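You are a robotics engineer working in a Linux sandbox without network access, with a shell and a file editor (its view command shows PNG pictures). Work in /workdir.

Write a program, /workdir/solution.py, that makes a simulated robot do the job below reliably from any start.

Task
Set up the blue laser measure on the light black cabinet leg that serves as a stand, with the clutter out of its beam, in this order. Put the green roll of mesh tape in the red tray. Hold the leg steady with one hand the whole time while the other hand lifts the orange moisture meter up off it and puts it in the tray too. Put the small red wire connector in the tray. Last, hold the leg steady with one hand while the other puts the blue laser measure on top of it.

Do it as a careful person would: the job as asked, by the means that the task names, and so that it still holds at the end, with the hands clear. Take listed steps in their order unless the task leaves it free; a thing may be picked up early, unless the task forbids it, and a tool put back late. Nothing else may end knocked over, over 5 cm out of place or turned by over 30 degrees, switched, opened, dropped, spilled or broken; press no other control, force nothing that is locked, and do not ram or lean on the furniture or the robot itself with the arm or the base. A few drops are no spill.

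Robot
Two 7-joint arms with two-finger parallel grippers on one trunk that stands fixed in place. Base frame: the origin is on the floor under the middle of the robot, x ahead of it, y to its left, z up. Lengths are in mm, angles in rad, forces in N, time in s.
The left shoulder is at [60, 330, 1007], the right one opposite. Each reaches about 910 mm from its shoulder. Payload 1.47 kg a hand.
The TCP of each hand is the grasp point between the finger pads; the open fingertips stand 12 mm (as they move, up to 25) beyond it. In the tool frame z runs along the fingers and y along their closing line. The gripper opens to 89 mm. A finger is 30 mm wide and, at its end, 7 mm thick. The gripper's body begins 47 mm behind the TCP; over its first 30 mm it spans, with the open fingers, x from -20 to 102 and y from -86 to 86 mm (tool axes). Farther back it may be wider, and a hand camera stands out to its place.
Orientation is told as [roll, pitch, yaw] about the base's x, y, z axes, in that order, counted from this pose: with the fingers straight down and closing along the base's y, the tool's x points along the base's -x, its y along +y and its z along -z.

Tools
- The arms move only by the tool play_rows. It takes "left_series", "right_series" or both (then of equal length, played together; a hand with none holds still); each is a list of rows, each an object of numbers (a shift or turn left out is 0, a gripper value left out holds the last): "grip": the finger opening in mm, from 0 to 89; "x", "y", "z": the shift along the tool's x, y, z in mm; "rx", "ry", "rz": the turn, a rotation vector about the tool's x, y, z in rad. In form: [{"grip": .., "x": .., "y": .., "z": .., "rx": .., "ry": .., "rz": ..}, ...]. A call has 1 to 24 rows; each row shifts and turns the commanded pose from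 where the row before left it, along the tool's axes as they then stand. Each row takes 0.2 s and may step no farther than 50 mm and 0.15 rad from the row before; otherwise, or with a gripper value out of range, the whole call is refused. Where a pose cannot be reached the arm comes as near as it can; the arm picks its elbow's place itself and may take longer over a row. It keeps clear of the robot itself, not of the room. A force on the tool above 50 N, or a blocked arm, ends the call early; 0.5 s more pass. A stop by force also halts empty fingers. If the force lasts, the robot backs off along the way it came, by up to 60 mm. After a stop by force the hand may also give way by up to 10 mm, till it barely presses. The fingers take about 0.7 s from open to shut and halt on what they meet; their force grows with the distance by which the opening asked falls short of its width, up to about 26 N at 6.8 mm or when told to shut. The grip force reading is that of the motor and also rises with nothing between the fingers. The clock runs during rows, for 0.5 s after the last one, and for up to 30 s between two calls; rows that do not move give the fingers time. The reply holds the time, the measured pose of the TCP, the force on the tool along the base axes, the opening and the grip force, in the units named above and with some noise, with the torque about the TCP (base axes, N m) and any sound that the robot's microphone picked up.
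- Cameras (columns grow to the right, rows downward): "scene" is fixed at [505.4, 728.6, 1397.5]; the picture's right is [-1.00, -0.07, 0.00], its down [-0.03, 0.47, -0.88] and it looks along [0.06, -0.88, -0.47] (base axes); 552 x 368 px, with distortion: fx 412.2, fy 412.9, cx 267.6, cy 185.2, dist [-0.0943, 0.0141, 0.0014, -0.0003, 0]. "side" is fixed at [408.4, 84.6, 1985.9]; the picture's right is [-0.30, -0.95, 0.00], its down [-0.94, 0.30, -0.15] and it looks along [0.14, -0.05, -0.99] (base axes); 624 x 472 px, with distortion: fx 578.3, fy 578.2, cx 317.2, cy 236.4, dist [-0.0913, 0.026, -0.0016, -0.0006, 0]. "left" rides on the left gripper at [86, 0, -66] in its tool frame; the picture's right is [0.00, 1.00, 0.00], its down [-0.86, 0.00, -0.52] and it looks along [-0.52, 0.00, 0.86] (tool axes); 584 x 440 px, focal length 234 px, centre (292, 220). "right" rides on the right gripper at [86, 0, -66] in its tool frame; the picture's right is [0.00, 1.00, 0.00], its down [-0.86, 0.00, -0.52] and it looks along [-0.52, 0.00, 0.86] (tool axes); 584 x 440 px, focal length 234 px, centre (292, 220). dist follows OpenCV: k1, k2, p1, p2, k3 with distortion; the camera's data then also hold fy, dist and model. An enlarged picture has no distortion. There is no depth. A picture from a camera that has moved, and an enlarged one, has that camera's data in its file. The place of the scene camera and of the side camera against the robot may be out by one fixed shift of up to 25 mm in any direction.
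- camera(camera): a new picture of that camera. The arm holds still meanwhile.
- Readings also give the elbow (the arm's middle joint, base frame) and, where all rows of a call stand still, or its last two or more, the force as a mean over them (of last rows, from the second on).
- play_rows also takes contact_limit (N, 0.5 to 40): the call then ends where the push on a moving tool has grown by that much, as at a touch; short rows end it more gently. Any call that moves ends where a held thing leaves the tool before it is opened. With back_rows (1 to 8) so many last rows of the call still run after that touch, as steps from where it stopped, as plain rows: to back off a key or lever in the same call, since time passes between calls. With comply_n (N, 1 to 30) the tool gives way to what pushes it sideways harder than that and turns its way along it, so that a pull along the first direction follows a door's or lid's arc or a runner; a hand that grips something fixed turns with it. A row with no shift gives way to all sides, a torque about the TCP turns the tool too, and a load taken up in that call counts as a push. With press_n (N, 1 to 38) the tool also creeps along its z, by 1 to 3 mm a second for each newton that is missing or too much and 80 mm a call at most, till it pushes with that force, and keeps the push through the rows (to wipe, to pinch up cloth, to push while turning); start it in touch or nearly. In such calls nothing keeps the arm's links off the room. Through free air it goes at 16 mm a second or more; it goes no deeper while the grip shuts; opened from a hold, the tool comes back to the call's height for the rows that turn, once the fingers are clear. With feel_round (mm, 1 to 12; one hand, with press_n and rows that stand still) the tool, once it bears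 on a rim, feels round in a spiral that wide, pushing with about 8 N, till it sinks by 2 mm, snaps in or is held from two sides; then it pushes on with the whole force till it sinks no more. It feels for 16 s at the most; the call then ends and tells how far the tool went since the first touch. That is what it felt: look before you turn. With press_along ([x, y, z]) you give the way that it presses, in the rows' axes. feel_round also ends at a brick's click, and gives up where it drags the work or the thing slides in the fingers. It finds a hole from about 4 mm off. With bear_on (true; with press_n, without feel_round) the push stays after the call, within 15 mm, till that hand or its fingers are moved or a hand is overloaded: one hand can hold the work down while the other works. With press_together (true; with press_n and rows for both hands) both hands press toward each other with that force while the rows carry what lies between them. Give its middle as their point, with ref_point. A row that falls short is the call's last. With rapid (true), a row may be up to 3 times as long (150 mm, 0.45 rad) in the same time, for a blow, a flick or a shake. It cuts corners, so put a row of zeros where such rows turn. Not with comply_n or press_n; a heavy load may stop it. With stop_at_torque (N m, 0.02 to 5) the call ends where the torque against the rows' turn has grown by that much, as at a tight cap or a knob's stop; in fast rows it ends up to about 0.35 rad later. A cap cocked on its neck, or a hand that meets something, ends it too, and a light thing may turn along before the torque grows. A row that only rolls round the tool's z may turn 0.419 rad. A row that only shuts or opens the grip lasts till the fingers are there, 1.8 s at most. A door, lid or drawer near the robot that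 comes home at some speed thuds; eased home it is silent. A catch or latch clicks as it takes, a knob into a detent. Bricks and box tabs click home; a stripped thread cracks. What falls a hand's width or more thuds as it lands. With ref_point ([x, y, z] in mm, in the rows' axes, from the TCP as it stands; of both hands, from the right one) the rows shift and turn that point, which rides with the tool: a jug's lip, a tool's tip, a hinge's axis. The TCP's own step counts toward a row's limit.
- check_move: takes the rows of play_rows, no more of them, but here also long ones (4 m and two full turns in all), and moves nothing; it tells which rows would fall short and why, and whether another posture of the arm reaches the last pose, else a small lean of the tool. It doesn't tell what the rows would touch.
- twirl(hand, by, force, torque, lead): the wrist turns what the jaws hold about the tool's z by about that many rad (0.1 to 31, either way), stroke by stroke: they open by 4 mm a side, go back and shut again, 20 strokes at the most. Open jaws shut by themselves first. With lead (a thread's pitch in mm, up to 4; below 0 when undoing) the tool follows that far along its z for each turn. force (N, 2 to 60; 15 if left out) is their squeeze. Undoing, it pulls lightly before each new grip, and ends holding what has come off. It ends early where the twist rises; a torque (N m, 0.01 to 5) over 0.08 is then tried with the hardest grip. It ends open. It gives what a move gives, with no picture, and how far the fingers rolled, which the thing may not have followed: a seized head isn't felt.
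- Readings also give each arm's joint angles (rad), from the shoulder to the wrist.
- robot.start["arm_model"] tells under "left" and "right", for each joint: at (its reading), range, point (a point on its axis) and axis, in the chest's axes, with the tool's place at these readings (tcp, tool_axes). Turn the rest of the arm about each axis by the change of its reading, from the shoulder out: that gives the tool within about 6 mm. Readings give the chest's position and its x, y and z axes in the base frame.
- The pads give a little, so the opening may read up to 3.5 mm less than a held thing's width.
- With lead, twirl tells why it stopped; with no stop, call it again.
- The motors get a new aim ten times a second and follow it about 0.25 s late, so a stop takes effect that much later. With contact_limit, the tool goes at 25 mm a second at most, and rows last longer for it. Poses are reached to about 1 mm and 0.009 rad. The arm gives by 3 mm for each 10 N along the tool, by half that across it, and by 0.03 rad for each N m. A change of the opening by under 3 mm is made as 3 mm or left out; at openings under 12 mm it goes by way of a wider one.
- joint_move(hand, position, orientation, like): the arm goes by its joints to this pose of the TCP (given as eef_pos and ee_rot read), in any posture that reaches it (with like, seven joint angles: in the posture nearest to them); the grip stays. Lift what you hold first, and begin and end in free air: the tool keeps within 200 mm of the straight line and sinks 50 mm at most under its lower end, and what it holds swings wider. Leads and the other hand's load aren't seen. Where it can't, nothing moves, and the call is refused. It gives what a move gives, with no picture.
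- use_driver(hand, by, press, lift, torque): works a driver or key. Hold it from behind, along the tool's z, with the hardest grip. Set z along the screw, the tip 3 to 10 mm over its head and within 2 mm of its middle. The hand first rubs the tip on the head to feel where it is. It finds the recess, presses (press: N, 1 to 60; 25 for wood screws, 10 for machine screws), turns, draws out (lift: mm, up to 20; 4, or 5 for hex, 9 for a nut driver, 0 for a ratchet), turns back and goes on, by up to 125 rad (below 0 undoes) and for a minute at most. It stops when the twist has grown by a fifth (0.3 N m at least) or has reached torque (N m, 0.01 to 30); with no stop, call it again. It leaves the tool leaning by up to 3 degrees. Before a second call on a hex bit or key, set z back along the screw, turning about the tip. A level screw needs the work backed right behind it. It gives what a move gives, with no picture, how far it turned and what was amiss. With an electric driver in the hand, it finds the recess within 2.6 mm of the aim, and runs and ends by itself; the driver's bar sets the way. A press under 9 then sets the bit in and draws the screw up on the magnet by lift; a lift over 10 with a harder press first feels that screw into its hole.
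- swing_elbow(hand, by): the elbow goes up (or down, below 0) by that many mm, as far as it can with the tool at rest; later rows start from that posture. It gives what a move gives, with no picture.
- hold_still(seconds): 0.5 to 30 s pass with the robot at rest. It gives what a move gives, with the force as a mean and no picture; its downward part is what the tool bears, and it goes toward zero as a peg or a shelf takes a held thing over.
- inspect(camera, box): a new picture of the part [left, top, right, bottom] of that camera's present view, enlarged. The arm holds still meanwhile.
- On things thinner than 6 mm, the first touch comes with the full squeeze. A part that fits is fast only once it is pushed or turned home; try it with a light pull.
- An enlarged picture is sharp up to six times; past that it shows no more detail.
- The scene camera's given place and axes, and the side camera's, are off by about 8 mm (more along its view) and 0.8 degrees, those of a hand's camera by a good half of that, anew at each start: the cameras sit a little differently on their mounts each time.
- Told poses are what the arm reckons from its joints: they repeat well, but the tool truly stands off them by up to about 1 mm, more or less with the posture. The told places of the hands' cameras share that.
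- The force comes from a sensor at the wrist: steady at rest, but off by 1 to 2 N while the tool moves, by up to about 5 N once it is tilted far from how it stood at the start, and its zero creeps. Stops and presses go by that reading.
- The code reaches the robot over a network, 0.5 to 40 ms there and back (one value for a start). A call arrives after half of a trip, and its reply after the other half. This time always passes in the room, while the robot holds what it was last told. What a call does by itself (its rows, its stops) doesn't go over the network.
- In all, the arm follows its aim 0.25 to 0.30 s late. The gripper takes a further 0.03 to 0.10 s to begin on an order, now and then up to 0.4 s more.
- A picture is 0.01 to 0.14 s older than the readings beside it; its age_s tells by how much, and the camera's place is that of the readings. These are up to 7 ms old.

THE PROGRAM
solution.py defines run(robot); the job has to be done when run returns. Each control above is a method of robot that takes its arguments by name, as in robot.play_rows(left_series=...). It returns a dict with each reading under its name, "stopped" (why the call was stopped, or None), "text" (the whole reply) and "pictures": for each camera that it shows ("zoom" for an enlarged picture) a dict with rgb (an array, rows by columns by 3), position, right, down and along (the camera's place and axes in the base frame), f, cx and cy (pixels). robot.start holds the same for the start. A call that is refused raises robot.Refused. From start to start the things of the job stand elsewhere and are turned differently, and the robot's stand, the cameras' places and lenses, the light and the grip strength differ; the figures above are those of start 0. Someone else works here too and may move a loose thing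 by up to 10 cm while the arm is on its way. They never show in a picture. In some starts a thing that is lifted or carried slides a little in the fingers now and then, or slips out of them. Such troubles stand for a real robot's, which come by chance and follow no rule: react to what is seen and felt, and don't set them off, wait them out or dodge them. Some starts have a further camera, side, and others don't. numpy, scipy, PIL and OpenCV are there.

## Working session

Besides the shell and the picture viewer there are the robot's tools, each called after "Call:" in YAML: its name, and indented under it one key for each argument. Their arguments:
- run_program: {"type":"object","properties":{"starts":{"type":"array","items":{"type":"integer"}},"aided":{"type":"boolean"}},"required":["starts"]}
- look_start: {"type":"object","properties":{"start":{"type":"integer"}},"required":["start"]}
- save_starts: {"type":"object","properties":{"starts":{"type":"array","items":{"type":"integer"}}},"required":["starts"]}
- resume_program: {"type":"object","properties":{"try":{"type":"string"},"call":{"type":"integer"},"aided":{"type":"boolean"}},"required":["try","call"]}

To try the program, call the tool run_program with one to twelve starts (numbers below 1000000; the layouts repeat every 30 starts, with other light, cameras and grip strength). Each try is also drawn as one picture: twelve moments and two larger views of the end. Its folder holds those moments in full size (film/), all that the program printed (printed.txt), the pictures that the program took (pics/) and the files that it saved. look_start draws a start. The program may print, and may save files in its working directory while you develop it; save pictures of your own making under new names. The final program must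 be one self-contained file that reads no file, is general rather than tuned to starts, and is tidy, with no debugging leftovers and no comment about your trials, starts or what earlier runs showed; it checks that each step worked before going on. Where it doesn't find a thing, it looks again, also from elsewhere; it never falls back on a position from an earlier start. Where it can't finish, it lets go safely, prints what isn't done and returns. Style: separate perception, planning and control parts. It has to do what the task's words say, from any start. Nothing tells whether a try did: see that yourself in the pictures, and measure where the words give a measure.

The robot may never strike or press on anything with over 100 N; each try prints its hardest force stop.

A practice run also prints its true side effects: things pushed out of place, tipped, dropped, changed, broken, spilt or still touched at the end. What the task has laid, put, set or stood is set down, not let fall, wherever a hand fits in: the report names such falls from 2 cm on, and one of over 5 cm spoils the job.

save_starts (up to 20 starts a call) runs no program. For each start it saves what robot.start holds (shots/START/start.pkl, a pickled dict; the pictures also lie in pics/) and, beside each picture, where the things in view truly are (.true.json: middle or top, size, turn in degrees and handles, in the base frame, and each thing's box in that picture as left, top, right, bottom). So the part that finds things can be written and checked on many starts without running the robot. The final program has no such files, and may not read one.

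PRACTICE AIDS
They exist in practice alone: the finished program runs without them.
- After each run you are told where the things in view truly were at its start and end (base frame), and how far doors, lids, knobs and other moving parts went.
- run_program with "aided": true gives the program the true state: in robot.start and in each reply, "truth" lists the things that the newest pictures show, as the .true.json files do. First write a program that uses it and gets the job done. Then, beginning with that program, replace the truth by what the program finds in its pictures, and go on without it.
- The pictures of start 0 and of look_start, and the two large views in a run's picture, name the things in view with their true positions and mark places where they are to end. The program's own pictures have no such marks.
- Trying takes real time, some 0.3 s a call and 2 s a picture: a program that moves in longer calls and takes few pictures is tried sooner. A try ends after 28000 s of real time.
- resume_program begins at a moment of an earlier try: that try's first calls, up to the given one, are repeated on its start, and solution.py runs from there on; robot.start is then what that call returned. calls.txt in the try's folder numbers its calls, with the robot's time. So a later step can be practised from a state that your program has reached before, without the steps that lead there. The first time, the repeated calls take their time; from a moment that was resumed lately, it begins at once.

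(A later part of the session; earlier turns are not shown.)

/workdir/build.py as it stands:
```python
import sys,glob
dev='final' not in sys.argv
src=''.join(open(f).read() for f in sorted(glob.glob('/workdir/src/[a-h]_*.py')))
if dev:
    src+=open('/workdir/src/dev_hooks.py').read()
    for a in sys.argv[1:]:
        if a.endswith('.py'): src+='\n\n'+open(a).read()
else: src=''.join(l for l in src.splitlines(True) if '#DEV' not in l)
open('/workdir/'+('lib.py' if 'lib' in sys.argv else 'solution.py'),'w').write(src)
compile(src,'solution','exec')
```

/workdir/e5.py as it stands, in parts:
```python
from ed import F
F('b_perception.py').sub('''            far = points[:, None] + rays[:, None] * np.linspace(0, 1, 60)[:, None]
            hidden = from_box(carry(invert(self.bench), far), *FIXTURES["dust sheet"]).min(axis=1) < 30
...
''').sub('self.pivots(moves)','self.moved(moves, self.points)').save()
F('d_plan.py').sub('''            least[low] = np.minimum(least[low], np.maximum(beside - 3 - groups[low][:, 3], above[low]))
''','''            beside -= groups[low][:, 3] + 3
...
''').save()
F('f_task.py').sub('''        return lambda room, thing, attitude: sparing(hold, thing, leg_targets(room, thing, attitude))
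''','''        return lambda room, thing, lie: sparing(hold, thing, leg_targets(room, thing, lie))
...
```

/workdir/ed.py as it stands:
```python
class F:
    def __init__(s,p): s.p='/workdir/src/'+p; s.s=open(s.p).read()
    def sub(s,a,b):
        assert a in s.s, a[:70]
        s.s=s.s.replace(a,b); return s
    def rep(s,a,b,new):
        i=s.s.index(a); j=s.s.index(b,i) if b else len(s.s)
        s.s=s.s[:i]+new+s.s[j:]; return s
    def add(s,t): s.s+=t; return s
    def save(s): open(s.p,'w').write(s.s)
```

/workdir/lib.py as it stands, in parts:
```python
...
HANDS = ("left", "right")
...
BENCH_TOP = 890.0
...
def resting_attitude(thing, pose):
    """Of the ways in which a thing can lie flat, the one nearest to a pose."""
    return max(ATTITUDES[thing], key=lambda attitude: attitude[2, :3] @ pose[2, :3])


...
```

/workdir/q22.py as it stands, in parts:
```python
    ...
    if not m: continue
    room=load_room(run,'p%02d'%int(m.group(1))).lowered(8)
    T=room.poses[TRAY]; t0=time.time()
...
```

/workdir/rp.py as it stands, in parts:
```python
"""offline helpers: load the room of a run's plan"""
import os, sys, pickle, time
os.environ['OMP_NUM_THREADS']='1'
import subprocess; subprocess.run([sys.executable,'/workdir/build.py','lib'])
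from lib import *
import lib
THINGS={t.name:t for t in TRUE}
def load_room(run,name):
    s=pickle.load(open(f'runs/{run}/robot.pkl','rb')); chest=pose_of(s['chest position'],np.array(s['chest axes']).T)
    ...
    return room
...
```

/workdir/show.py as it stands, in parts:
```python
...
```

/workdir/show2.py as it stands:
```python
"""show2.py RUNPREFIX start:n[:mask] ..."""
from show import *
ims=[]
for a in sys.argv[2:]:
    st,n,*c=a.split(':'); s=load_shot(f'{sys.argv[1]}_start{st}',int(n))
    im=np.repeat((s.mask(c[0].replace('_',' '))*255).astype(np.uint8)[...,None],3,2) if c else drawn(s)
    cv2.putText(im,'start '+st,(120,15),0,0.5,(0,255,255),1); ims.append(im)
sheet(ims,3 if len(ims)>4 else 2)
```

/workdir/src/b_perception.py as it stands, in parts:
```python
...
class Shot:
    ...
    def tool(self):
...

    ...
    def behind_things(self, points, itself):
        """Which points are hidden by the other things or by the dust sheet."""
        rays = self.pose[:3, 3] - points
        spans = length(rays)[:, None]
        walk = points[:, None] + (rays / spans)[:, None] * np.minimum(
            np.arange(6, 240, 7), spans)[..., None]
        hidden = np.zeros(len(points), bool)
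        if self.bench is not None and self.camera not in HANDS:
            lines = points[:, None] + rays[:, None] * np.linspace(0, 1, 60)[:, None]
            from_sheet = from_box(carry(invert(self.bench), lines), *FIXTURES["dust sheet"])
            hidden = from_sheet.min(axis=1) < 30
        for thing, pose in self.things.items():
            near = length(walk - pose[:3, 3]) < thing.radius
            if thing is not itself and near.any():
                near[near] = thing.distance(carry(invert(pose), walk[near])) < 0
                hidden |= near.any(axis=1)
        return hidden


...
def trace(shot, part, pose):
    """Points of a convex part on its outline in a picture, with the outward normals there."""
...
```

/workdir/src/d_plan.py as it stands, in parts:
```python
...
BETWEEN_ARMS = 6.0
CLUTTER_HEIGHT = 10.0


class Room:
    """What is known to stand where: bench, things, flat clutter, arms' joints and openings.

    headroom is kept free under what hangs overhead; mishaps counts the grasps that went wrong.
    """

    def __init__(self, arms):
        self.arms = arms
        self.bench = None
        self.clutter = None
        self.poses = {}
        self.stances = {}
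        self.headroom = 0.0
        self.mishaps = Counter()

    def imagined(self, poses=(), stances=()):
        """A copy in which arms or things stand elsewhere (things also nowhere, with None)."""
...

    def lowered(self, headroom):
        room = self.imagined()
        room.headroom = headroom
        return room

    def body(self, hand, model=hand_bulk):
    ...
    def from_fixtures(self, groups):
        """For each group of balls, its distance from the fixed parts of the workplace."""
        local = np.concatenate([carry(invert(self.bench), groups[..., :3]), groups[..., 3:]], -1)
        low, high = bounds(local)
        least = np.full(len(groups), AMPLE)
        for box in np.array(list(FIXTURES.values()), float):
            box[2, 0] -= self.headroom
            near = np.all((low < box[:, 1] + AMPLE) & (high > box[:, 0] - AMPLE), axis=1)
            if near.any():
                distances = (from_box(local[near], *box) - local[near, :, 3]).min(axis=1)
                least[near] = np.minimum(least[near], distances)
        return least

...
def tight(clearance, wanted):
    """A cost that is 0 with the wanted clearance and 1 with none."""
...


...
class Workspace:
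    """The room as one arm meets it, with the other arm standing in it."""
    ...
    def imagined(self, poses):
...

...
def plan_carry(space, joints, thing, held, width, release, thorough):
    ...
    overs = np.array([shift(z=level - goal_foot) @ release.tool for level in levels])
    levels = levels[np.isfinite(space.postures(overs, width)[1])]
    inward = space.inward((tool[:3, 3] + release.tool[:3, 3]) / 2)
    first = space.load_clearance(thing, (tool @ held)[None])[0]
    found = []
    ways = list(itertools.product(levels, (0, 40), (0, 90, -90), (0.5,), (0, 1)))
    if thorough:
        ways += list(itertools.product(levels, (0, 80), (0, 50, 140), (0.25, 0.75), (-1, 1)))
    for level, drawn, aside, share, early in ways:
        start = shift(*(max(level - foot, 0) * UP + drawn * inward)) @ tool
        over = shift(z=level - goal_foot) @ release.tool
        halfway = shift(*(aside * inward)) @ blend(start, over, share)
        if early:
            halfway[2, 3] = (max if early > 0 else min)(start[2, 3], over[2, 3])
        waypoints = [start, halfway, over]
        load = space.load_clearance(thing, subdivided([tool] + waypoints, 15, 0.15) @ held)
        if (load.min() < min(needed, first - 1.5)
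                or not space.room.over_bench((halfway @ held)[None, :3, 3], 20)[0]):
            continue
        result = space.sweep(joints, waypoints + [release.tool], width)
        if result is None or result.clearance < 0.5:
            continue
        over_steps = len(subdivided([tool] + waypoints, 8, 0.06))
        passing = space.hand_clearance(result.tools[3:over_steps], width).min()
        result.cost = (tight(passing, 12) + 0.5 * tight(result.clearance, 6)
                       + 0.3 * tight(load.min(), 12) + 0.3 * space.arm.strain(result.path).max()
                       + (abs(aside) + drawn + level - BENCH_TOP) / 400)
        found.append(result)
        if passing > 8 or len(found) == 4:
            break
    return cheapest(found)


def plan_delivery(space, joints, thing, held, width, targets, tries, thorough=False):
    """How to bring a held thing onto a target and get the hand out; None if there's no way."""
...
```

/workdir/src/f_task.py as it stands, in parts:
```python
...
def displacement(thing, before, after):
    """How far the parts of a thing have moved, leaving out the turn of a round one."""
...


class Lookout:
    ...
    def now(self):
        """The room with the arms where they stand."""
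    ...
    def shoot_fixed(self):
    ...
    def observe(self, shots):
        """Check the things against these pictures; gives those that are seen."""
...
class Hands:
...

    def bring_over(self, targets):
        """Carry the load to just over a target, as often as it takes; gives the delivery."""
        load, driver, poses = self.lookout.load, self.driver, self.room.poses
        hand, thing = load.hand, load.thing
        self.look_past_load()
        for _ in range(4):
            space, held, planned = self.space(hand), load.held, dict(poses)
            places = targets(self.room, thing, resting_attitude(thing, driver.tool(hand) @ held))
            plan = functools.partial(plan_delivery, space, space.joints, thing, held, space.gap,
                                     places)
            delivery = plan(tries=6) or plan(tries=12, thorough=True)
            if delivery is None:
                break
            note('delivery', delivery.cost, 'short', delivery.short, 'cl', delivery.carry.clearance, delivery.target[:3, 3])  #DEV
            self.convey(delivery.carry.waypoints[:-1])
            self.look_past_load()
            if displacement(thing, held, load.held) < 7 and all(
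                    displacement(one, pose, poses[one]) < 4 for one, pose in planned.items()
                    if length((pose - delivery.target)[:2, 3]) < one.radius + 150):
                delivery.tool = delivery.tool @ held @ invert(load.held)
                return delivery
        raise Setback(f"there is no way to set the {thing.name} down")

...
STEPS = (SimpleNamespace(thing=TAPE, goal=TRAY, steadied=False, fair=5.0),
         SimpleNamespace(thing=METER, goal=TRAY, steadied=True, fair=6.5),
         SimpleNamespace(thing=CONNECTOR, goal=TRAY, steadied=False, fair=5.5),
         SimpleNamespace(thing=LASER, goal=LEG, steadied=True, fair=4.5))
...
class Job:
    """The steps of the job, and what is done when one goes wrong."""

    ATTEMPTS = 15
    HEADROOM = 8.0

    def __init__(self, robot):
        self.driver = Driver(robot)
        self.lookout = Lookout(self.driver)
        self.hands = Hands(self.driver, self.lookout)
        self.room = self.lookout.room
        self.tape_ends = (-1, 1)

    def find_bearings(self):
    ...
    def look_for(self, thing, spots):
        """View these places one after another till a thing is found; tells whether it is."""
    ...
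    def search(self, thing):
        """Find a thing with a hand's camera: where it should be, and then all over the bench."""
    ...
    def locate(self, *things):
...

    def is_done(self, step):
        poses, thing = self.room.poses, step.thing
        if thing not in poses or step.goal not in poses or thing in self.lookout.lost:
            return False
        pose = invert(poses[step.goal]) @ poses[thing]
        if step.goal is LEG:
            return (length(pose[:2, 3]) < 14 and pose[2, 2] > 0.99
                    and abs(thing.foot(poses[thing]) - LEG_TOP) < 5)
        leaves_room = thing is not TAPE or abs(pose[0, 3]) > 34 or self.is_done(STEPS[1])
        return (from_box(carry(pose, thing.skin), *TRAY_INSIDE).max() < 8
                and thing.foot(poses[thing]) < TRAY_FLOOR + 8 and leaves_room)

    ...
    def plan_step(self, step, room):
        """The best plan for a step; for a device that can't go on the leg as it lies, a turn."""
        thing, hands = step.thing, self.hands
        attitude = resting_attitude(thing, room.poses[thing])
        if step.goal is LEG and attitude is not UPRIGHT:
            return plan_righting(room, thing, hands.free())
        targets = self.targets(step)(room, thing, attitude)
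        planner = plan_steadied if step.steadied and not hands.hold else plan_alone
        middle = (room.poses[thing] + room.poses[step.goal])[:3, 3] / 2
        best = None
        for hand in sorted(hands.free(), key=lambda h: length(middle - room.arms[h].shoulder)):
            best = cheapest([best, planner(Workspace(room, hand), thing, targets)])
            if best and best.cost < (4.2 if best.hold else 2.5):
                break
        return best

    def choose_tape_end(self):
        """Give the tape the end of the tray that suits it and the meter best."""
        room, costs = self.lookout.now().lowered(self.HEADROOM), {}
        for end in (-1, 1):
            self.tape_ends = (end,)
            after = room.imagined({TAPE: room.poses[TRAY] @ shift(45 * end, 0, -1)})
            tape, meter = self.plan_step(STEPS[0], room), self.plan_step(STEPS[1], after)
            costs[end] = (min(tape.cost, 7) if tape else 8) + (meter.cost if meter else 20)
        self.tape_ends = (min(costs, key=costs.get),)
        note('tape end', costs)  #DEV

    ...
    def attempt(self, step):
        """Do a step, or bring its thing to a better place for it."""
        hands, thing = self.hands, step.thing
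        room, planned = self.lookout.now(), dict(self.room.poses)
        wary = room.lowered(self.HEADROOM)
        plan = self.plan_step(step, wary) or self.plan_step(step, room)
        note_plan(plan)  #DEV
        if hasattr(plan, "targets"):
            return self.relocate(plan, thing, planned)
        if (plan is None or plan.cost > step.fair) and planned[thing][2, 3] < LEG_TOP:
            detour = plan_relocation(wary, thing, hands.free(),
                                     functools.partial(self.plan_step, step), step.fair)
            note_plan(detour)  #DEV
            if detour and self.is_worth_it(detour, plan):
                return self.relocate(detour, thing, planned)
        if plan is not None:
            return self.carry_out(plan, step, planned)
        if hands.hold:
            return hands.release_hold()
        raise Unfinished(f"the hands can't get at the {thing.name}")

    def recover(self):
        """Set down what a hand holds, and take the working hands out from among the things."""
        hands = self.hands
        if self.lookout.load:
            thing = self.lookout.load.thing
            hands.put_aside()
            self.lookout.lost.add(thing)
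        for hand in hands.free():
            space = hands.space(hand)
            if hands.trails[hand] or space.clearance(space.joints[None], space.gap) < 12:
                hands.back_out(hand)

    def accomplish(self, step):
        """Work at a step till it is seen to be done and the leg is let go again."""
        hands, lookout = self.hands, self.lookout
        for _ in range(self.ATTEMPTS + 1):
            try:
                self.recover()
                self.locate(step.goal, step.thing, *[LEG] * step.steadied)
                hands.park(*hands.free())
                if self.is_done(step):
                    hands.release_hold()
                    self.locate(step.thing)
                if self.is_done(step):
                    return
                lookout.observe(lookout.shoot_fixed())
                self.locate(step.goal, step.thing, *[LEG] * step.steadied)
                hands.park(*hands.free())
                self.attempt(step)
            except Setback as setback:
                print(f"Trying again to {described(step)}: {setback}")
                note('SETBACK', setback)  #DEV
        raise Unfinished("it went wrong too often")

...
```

```bash
cd /workdir; awk '$1+0>=217 && $1+0<=248' runs/030_start88/trace.txt | grep -v "fit tray\|fit tape\|fit meter\|spot tray" | cut -c1-170; python show2.py 030 88:44 88:45 88:46 88:47
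```

```text
218.4|  64   > l joint 0 [ 355.5  616.7 1031.6] F [-0.1 -0.4 -0.6] g 83.00  dq 0.01  
220.5|  64   > l joint 0 [ 487.5  699.5 1006.7] F [-0.2 -0.4 -0.1] g 83.00  dq 0.01  
220.5|  64       fit measure l42 [500.1 691.3 905. ] 163 up 1 sup 0.85 view 1.00 moved 4.33 err [-0.9  0.3 -0. ]
220.5|  64       fit leg l42 [369.8 447.3 940. ] -0 up 1 sup 1.00 view 0.16 moved 2.27 err [-3.2 -2.7  0. ]
223.7|  64   > l play_ 6 [487.8 694.8 959.5] F [ 0.  -0.1 -0.3] g 83.00   
223.7|  64       fit measure l43 [499.8 691.3 905. ] 163 up 1 sup 0.99 view 1.00 moved 0.30 err [-1.2  0.3 -0. ]
226.0|  64   > l play_ 6 [485.6 695.4 915.7] F [ 0.2 -0.1 -0.4] g 83.00   
226.0|  64       fit measure l44 [499.8 691.4 905. ] 163 up 1 sup 1.00 view 1.00 moved 0.11 err [-1.2  0.4 -0. ]
229.3|  64   > l play_ 9 [485.7 695.4 916.7] F [-0.1 -0.3  2.1] g 55.10   
229.3|  64 gripped laser measure 55.10 55
230.4|  64   > l play_ 3 [485.8 695.3 928. ] F [ 0.1 -0.2 -2.1] g 55.10   
230.4|  64 in hand laser measure 1.00 0.84 True [-0.5  0.1 -1.7] [-0.  -0.2 -0.5] s45 err [-1.3  0.9 -0.3]
230.4|  64 delivery 1.46 short 0 cl 1.86 [441.6 395.3 905. ]
231.9|  64   > l play_ 4 [485.8 695.6 939.8] F [ 0.  -0.2 -2. ] g 55.10   
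234.2|  64   > l play_ 9 [540.5 580.8 939.9] F [-0.1 -0.5 -1.7] g 55.10   
236.9|  64   > l play_ 11 [435.3 381.9 940.2] F [ 0.  -0.3 -2.3] g 55.10   
236.9|  64 in hand laser measure 1.00 0.83 True [-0.3  0.1  0.1] [-0.3  0.  -0. ] s46 err [ 0.2  0.2 -0.7]
236.9|  64       fit leg l46 [368.4 446.  940. ] -0 up 1 sup 0.05 view 0.67 moved 0.67 err [8.4 8.  0. ]
236.9|  64       spot leg l46 none
238.4|  64   > l play_ 4 [434.6 382.5 923.4] F [ 0.1 -0.4 -1.8] g 55.10   
240.3|  64   > l play_ 8 [434.8 382.5 916.7] F [ 0.2 -0.4 -1.9] g 55.10  stopped in row 7 (left hand): the force on the tool changed by as much as was asked; the commande
240.3|  64 set down True [ 0.1  0.3 -0.6]
242.4|  64   > l play_ 6 [434.7 382.6 916.8] F [ 0.2 -0.4 -0.4] g 77.50   
244.7|  64   > l play_ 9 [434.2 382.1 987.1] F [-0.2 -0.1 -0.4] g 77.50   
246.5|  64   > l joint 0 [ 401.1  388.7 1044.7] F [-0.1 -0.3 -0.6] g 77.50  dq 0.01  
247.6|  64   > l play_ 1 [ 401.1  388.7 1044.7] F [-0.2  0.  -0.7] g 88.40   
247.6|  64       fit leg l47 [366.8 443.1 940. ] -0 up 1 sup 0.13 view 0.80 moved 2.92 err [8.8 2.1 0. ]
247.6|  65       spot leg l47 none
247.6|  65       fit measure l47 [442.5 395.7 905. ] -117 up 1 sup 0.99 view 1.00 moved 1.00 err [ 0.5 -0.3 -0. ]
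```

View /workdir/v/show.png

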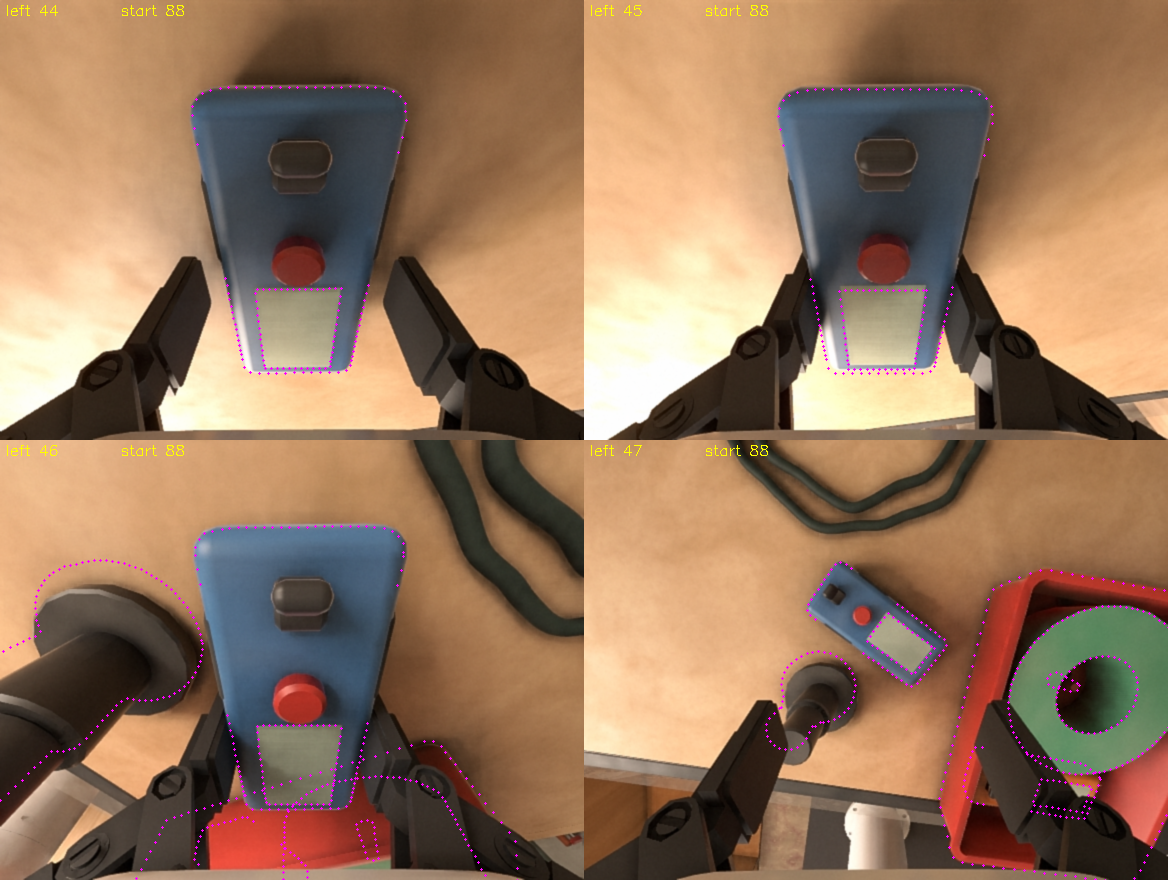

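```bash
cd /workdir; cat > e6.py <<'EOF'
from ed import F
F('b_perception.py').sub('np.linspace(0, 1, 60)[:, None]','np.linspace(0, 0.8, 50)[:, None]').save()
F('d_plan.py').sub('''CLUTTER_HEIGHT = 10.0
''','''CLUTTER_HEIGHT = 10.0
HEADROOM = 8.0
BERTH = 6.0
''').sub('''    headroom is kept free under what hangs overhead; mishaps counts the grasps that went wrong.
''','''    headroom is kept free under what hangs overhead, and berth round what could be toppled;
    mishaps counts the grasps that went wrong.
''').sub('''        self.headroom = 0.0
''','''        self.headroom = self.berth = 0.0
''').sub('''    def lowered(self, headroom):
        room = self.imagined()
        room.headroom = headroom
        return room
''','''    def wary(self):
        """A copy with margins to spare."""
        room = self.imagined()
        room.headroom, room.berth = HEADROOM, BERTH
        return room

    def steadied(self):
        """A copy in which the leg is held and can't be toppled."""
        room = self.imagined()
        room.berth = 0.0
        return room
''').sub('''                least[near] = np.minimum(least[near], distances)
        above =''','''                berth = self.berth if pose[2, 3] > BENCH_TOP + 45 else 0.0
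                least[near] = np.minimum(least[near], distances - berth)
        above =''').sub('''    for level, drawn, aside, share, early in ways:
        start =''','''    for level, drawn, aside, share, early in ways:
        if sum(result.level == level for result in found) == 2:
            continue
        start =''').sub('''        result.cost = (tight(passing, 12) + 0.5''','''        result.level = level
        result.cost = (1.5 * tight(passing, 12) + 0.5''').sub('if passing > 8 or len(found) == 4:','if passing > 8 or len(found) == 8:').save()
F('f_task.py').sub('''            space, held, planned = self.space(hand), load.held, dict(poses)
            places = targets(self.room, thing, resting_attitude(thing, driver.tool(hand) @ held))
            plan = functools.partial(plan_delivery, space, space.joints, thing, held, space.gap,
                                     places)
            delivery = plan(tries=6) or plan(tries=12, thorough=True)
            if delivery is None:
''','''            held, planned = load.held, dict(poses)
            delivery = self.choose_delivery(
                targets(self.room, thing, resting_attitude(thing, driver.tool(hand) @ held)))
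            if delivery is None:
''').sub('''    def bring_over(self, targets):''','''    def choose_delivery(self, places):
        """A way for the load to one of these places, with as much room as can be had."""
        load, room = self.lookout.load, self.lookout.now()
        wary = room.wary().steadied() if self.hold else room.wary()
        for model, tries, thorough in ((wary, 4, False), (room, 6, False), (room, 12, True)):
            space = Workspace(model, load.hand)
            delivery = plan_delivery(space, space.joints, load.thing, load.held, space.gap, places,
                                     tries, thorough)
            if delivery:
                break
        return delivery

    def bring_over(self, targets):''').sub('''    HEADROOM = 8.0
''','').sub('self.lookout.now().lowered(self.HEADROOM)','self.lookout.now().wary()').sub('''        wary = room.lowered(self.HEADROOM)
''','''        wary = room.wary()
''').sub('''        targets = self.targets(step)(room, thing, attitude)
        planner =''','''        room = room.steadied() if step.steadied else room
        targets = self.targets(step)(room, thing, attitude)
        planner =''').sub('''                lookout.observe(lookout.shoot_fixed())
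                self.locate(step.goal''','''                self.check_from_afar()
                self.locate(step.goal''').sub('''        hands, lookout = self.hands, self.lookout
        for _ in range(self.ATTEMPTS + 1):''','''        hands = self.hands
        for _ in range(self.ATTEMPTS + 1):''').sub('''    def is_done(self, step):''','''    def check_from_afar(self):
        """Take a close look at whatever the fixed cameras show in a new place."""
        poses, before = self.room.poses, dict(self.room.poses)
        self.lookout.observe(self.lookout.shoot_fixed())
        for thing, pose in before.items():
            if displacement(thing, pose, poses[thing]) > 10:
                self.look_for(thing, [poses[thing][:3, 3], pose[:3, 3]])

    def is_done(self, step):''').save()
EOF
python e6.py; sed -i 's/\.lowered(8)/.wary()/; s/\.lowered(8\.0)/.wary()/' q*.py; cat > q25.py <<'EOF'
"""replay the first plan of each step of runs: q25.py RUN..."""
from rp import *
import re
class FakeJob(Job):
    def __init__(s,room):
        s.room=room; s.hands=SimpleNamespace(hold=None,free=lambda:list(HANDS)); s.tape_ends=(-1,1)
for run in sys.argv[1:]:
    tr=open(f'runs/{run}/trace.txt').read(); out=[]
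    for step in STEPS:
        m=re.search(r'===== %s.*?PLAN (\d+) (.*?)\n'%step.thing.name,tr,re.S)
        if not m: continue
        room=load_room(run,'p%02d'%int(m.group(1))); job=FakeJob(room); t0=time.time()
        p=job.plan_step(step,room.wary()); w='w' if p else 'n'
        p=p or job.plan_step(step,room)
        out.append('%s>%s %.0fs'%(m.group(2)[:5],p and '%s%s %.1f'%(w,p.grasp.hand[0],p.cost),time.time()-t0))
    print(run,' | '.join(out),flush=True)
EOF
python build.py lib; (python q25.py $(ls runs | grep "^029_") > o1.txt 2>&1 &); sleep 3; python q25.py $(ls runs | grep "^030_") > o2.txt 2>&1; sleep 20; cat o1.txt o2.txt
```

```text
029_start62 r 1.3>wr 2.3 3s | r 3.6>wr 3.6 4s | l 2.4>wl 2.4 7s | l 4.6>wl 4.7 16s
029_start63 r 2.0>wr 2.4 2s | r 3.3>wr 3.3 13s | l 2.1>wl 2.1 1s | l 4.6>wl 4.6 1s
029_start64 r 1.4>wr 2.4 2s | r 4.1>wr 4.1 4s | l 4.3>wl 4.3 8s | none>None 0s
029_start65 r 1.5>wr 2.3 2s | r 4.6>wr 4.6 14s | r 2.5>wr 2.6 4s | l 3.5>wl 3.5 2s
029_start66 r 1.3>wr 2.2 2s | r 3.1>wr 3.1 13s | l 2.5>wl 2.5 7s | l 2.9>wl 3.0 2s
029_start67 r 2.0>wr 2.3 1s | r 4.1>wr 4.1 4s | r 2.4>wr 2.4 12s | none>None 0s
029_start68 r 2.0>wr 2.4 3s | r 4.1>wr 4.2 8s | l 2.3>wl 2.3 1s | l 6.9>wl 7.0 3s
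029_start69 r 1.3>wr 1.3 2s | r 3.3>wr 3.3 5s | l 2.3>wl 2.4 4s | l 2.5>wl 2.5 2s
029_start70 r 1.8>wr 2.0 1s | r 3.3>wr 3.3 4s | l 2.3>wl 2.3 3s | none>None 0s
029_start71 r 1.6>wr 1.7 1s | r 4.5>wr 4.5 8s | l 1.8>wl 1.8 1s | l 2.5>wl 2.5 2s
029_start72 r 1.7>wr 2.4 2s | r 4.3>wr 4.2 12s | l 1.8>wl 1.8 1s | l 2.7>wl 2.7 2s
030_start74 r 2.1>wr 2.4 2s
030_start76 r 2.0>wr 2.4 3s | r 4.4>wr 4.4 10s | l 1.6>wl 1.6 1s | none>None 0s
030_start78 l 2.4>wl 2.7 16s | r 5.6>wr 5.6 8s | l 3.1>wl 3.3 1s | none>None 2s
030_start80 r 1.7>wr 2.7 2s | r 3.2>wr 3.2 7s | r 2.4>wr 2.4 13s | none>None 0s
030_start82 r 1.6>wr 1.8 1s | r 4.4>wr 4.4 5s | l 4.4>wl 4.4 1s | l 5.6>wl 5.6 1s
030_start83 r 1.6>wr 2.3 1s | r 4.1>wr 4.1 5s | l 2.3>wl 2.2 1s | l 5.6>wl 5.8 1s
030_start85 none>None 0s | r 5.9>wr 5.9 2s | r 3.8>wr 3.8 1s | none>None 0s
030_start86 r 1.2>wr 1.2 1s | r 4.1>wr 4.2 3s | l 4.3>wl 4.4 1s | l 4.1>wl 4.1 1s
030_start88 l 2.3>wr 1.4 7s | r 4.1>wr 4.1 7s | l 2.0>wl 2.0 1s | none>None 2s
030_start89 r 1.7>wr 2.0 2s | r 3.8>wr 3.8 12s | l 2.1>wl 2.1 1s | l 6.7>wl 6.8 3s
030_start90 r 2.0>wr 2.3 1s | r 4.3>wr 4.3 17s | l 3.2>wl 3.2 5s | l 5.9>wl 6.0 4s
030_start91 r 1.3>wr 1.3 2s | r 3.5>wr 3.5 14s | l 2.2>wl 2.2 3s | l 6.0>wl 6.0 1s
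```

```bash
cd /workdir && python build.py final && wc solution.py && awk 'length($0)>100' solution.py | head && python build.py && wc src/*.py && ls
```

```text
  2735  14648 128164 solution.py
   361   1926  14876 src/a_geometry.py
   513   3047  24960 src/b_perception.py
   138    818   7083 src/c_arm.py
   895   5176  44215 src/d_plan.py
    52    451   4042 src/dev_hooks.py
   104    442   4566 src/e_control.py
   748   3387  34113 src/f_task.py
  2811  15247 133855 total
bench.pkl
build.py
cal0.pkl
cal1.pkl
cal2.pkl
col.py
dev.py
e1.py
e2.py
e3.py
e4.py
e5.py
e6.py
ed.py
ev.py
exp_base.py
fg.py
gr.py
lib.py
m1.py
m2.py
m3.py
m4.py
m5.py
mapv.py
mkresume.py
mont.py
o1.txt
o2.txt
ov.py
p0.py
par.sh
pics
q1.py
q10.py
q11.py
q12.py
q13.py
q14.py
q2.py
q20.py
q21.py
q22.py
q23.py
q24.py
q25.py
q3.py
q4.py
q5.py
q6.py
q7.py
q8.py
q9.py
rect.py
rp.py
runs
shots
show.py
show2.py
solution.py
src
src_bak
start0
t1.py
t2.py
t3.py
t4.py
t5.py
t6.py
t7.py
t8.py
t9.py
tile.py
tr.sh
tri.py
v
wr.py
x_arm.py
x_drag.py
x_resume.py
x_self.py
x_sheet.py
x_wedge.py
```

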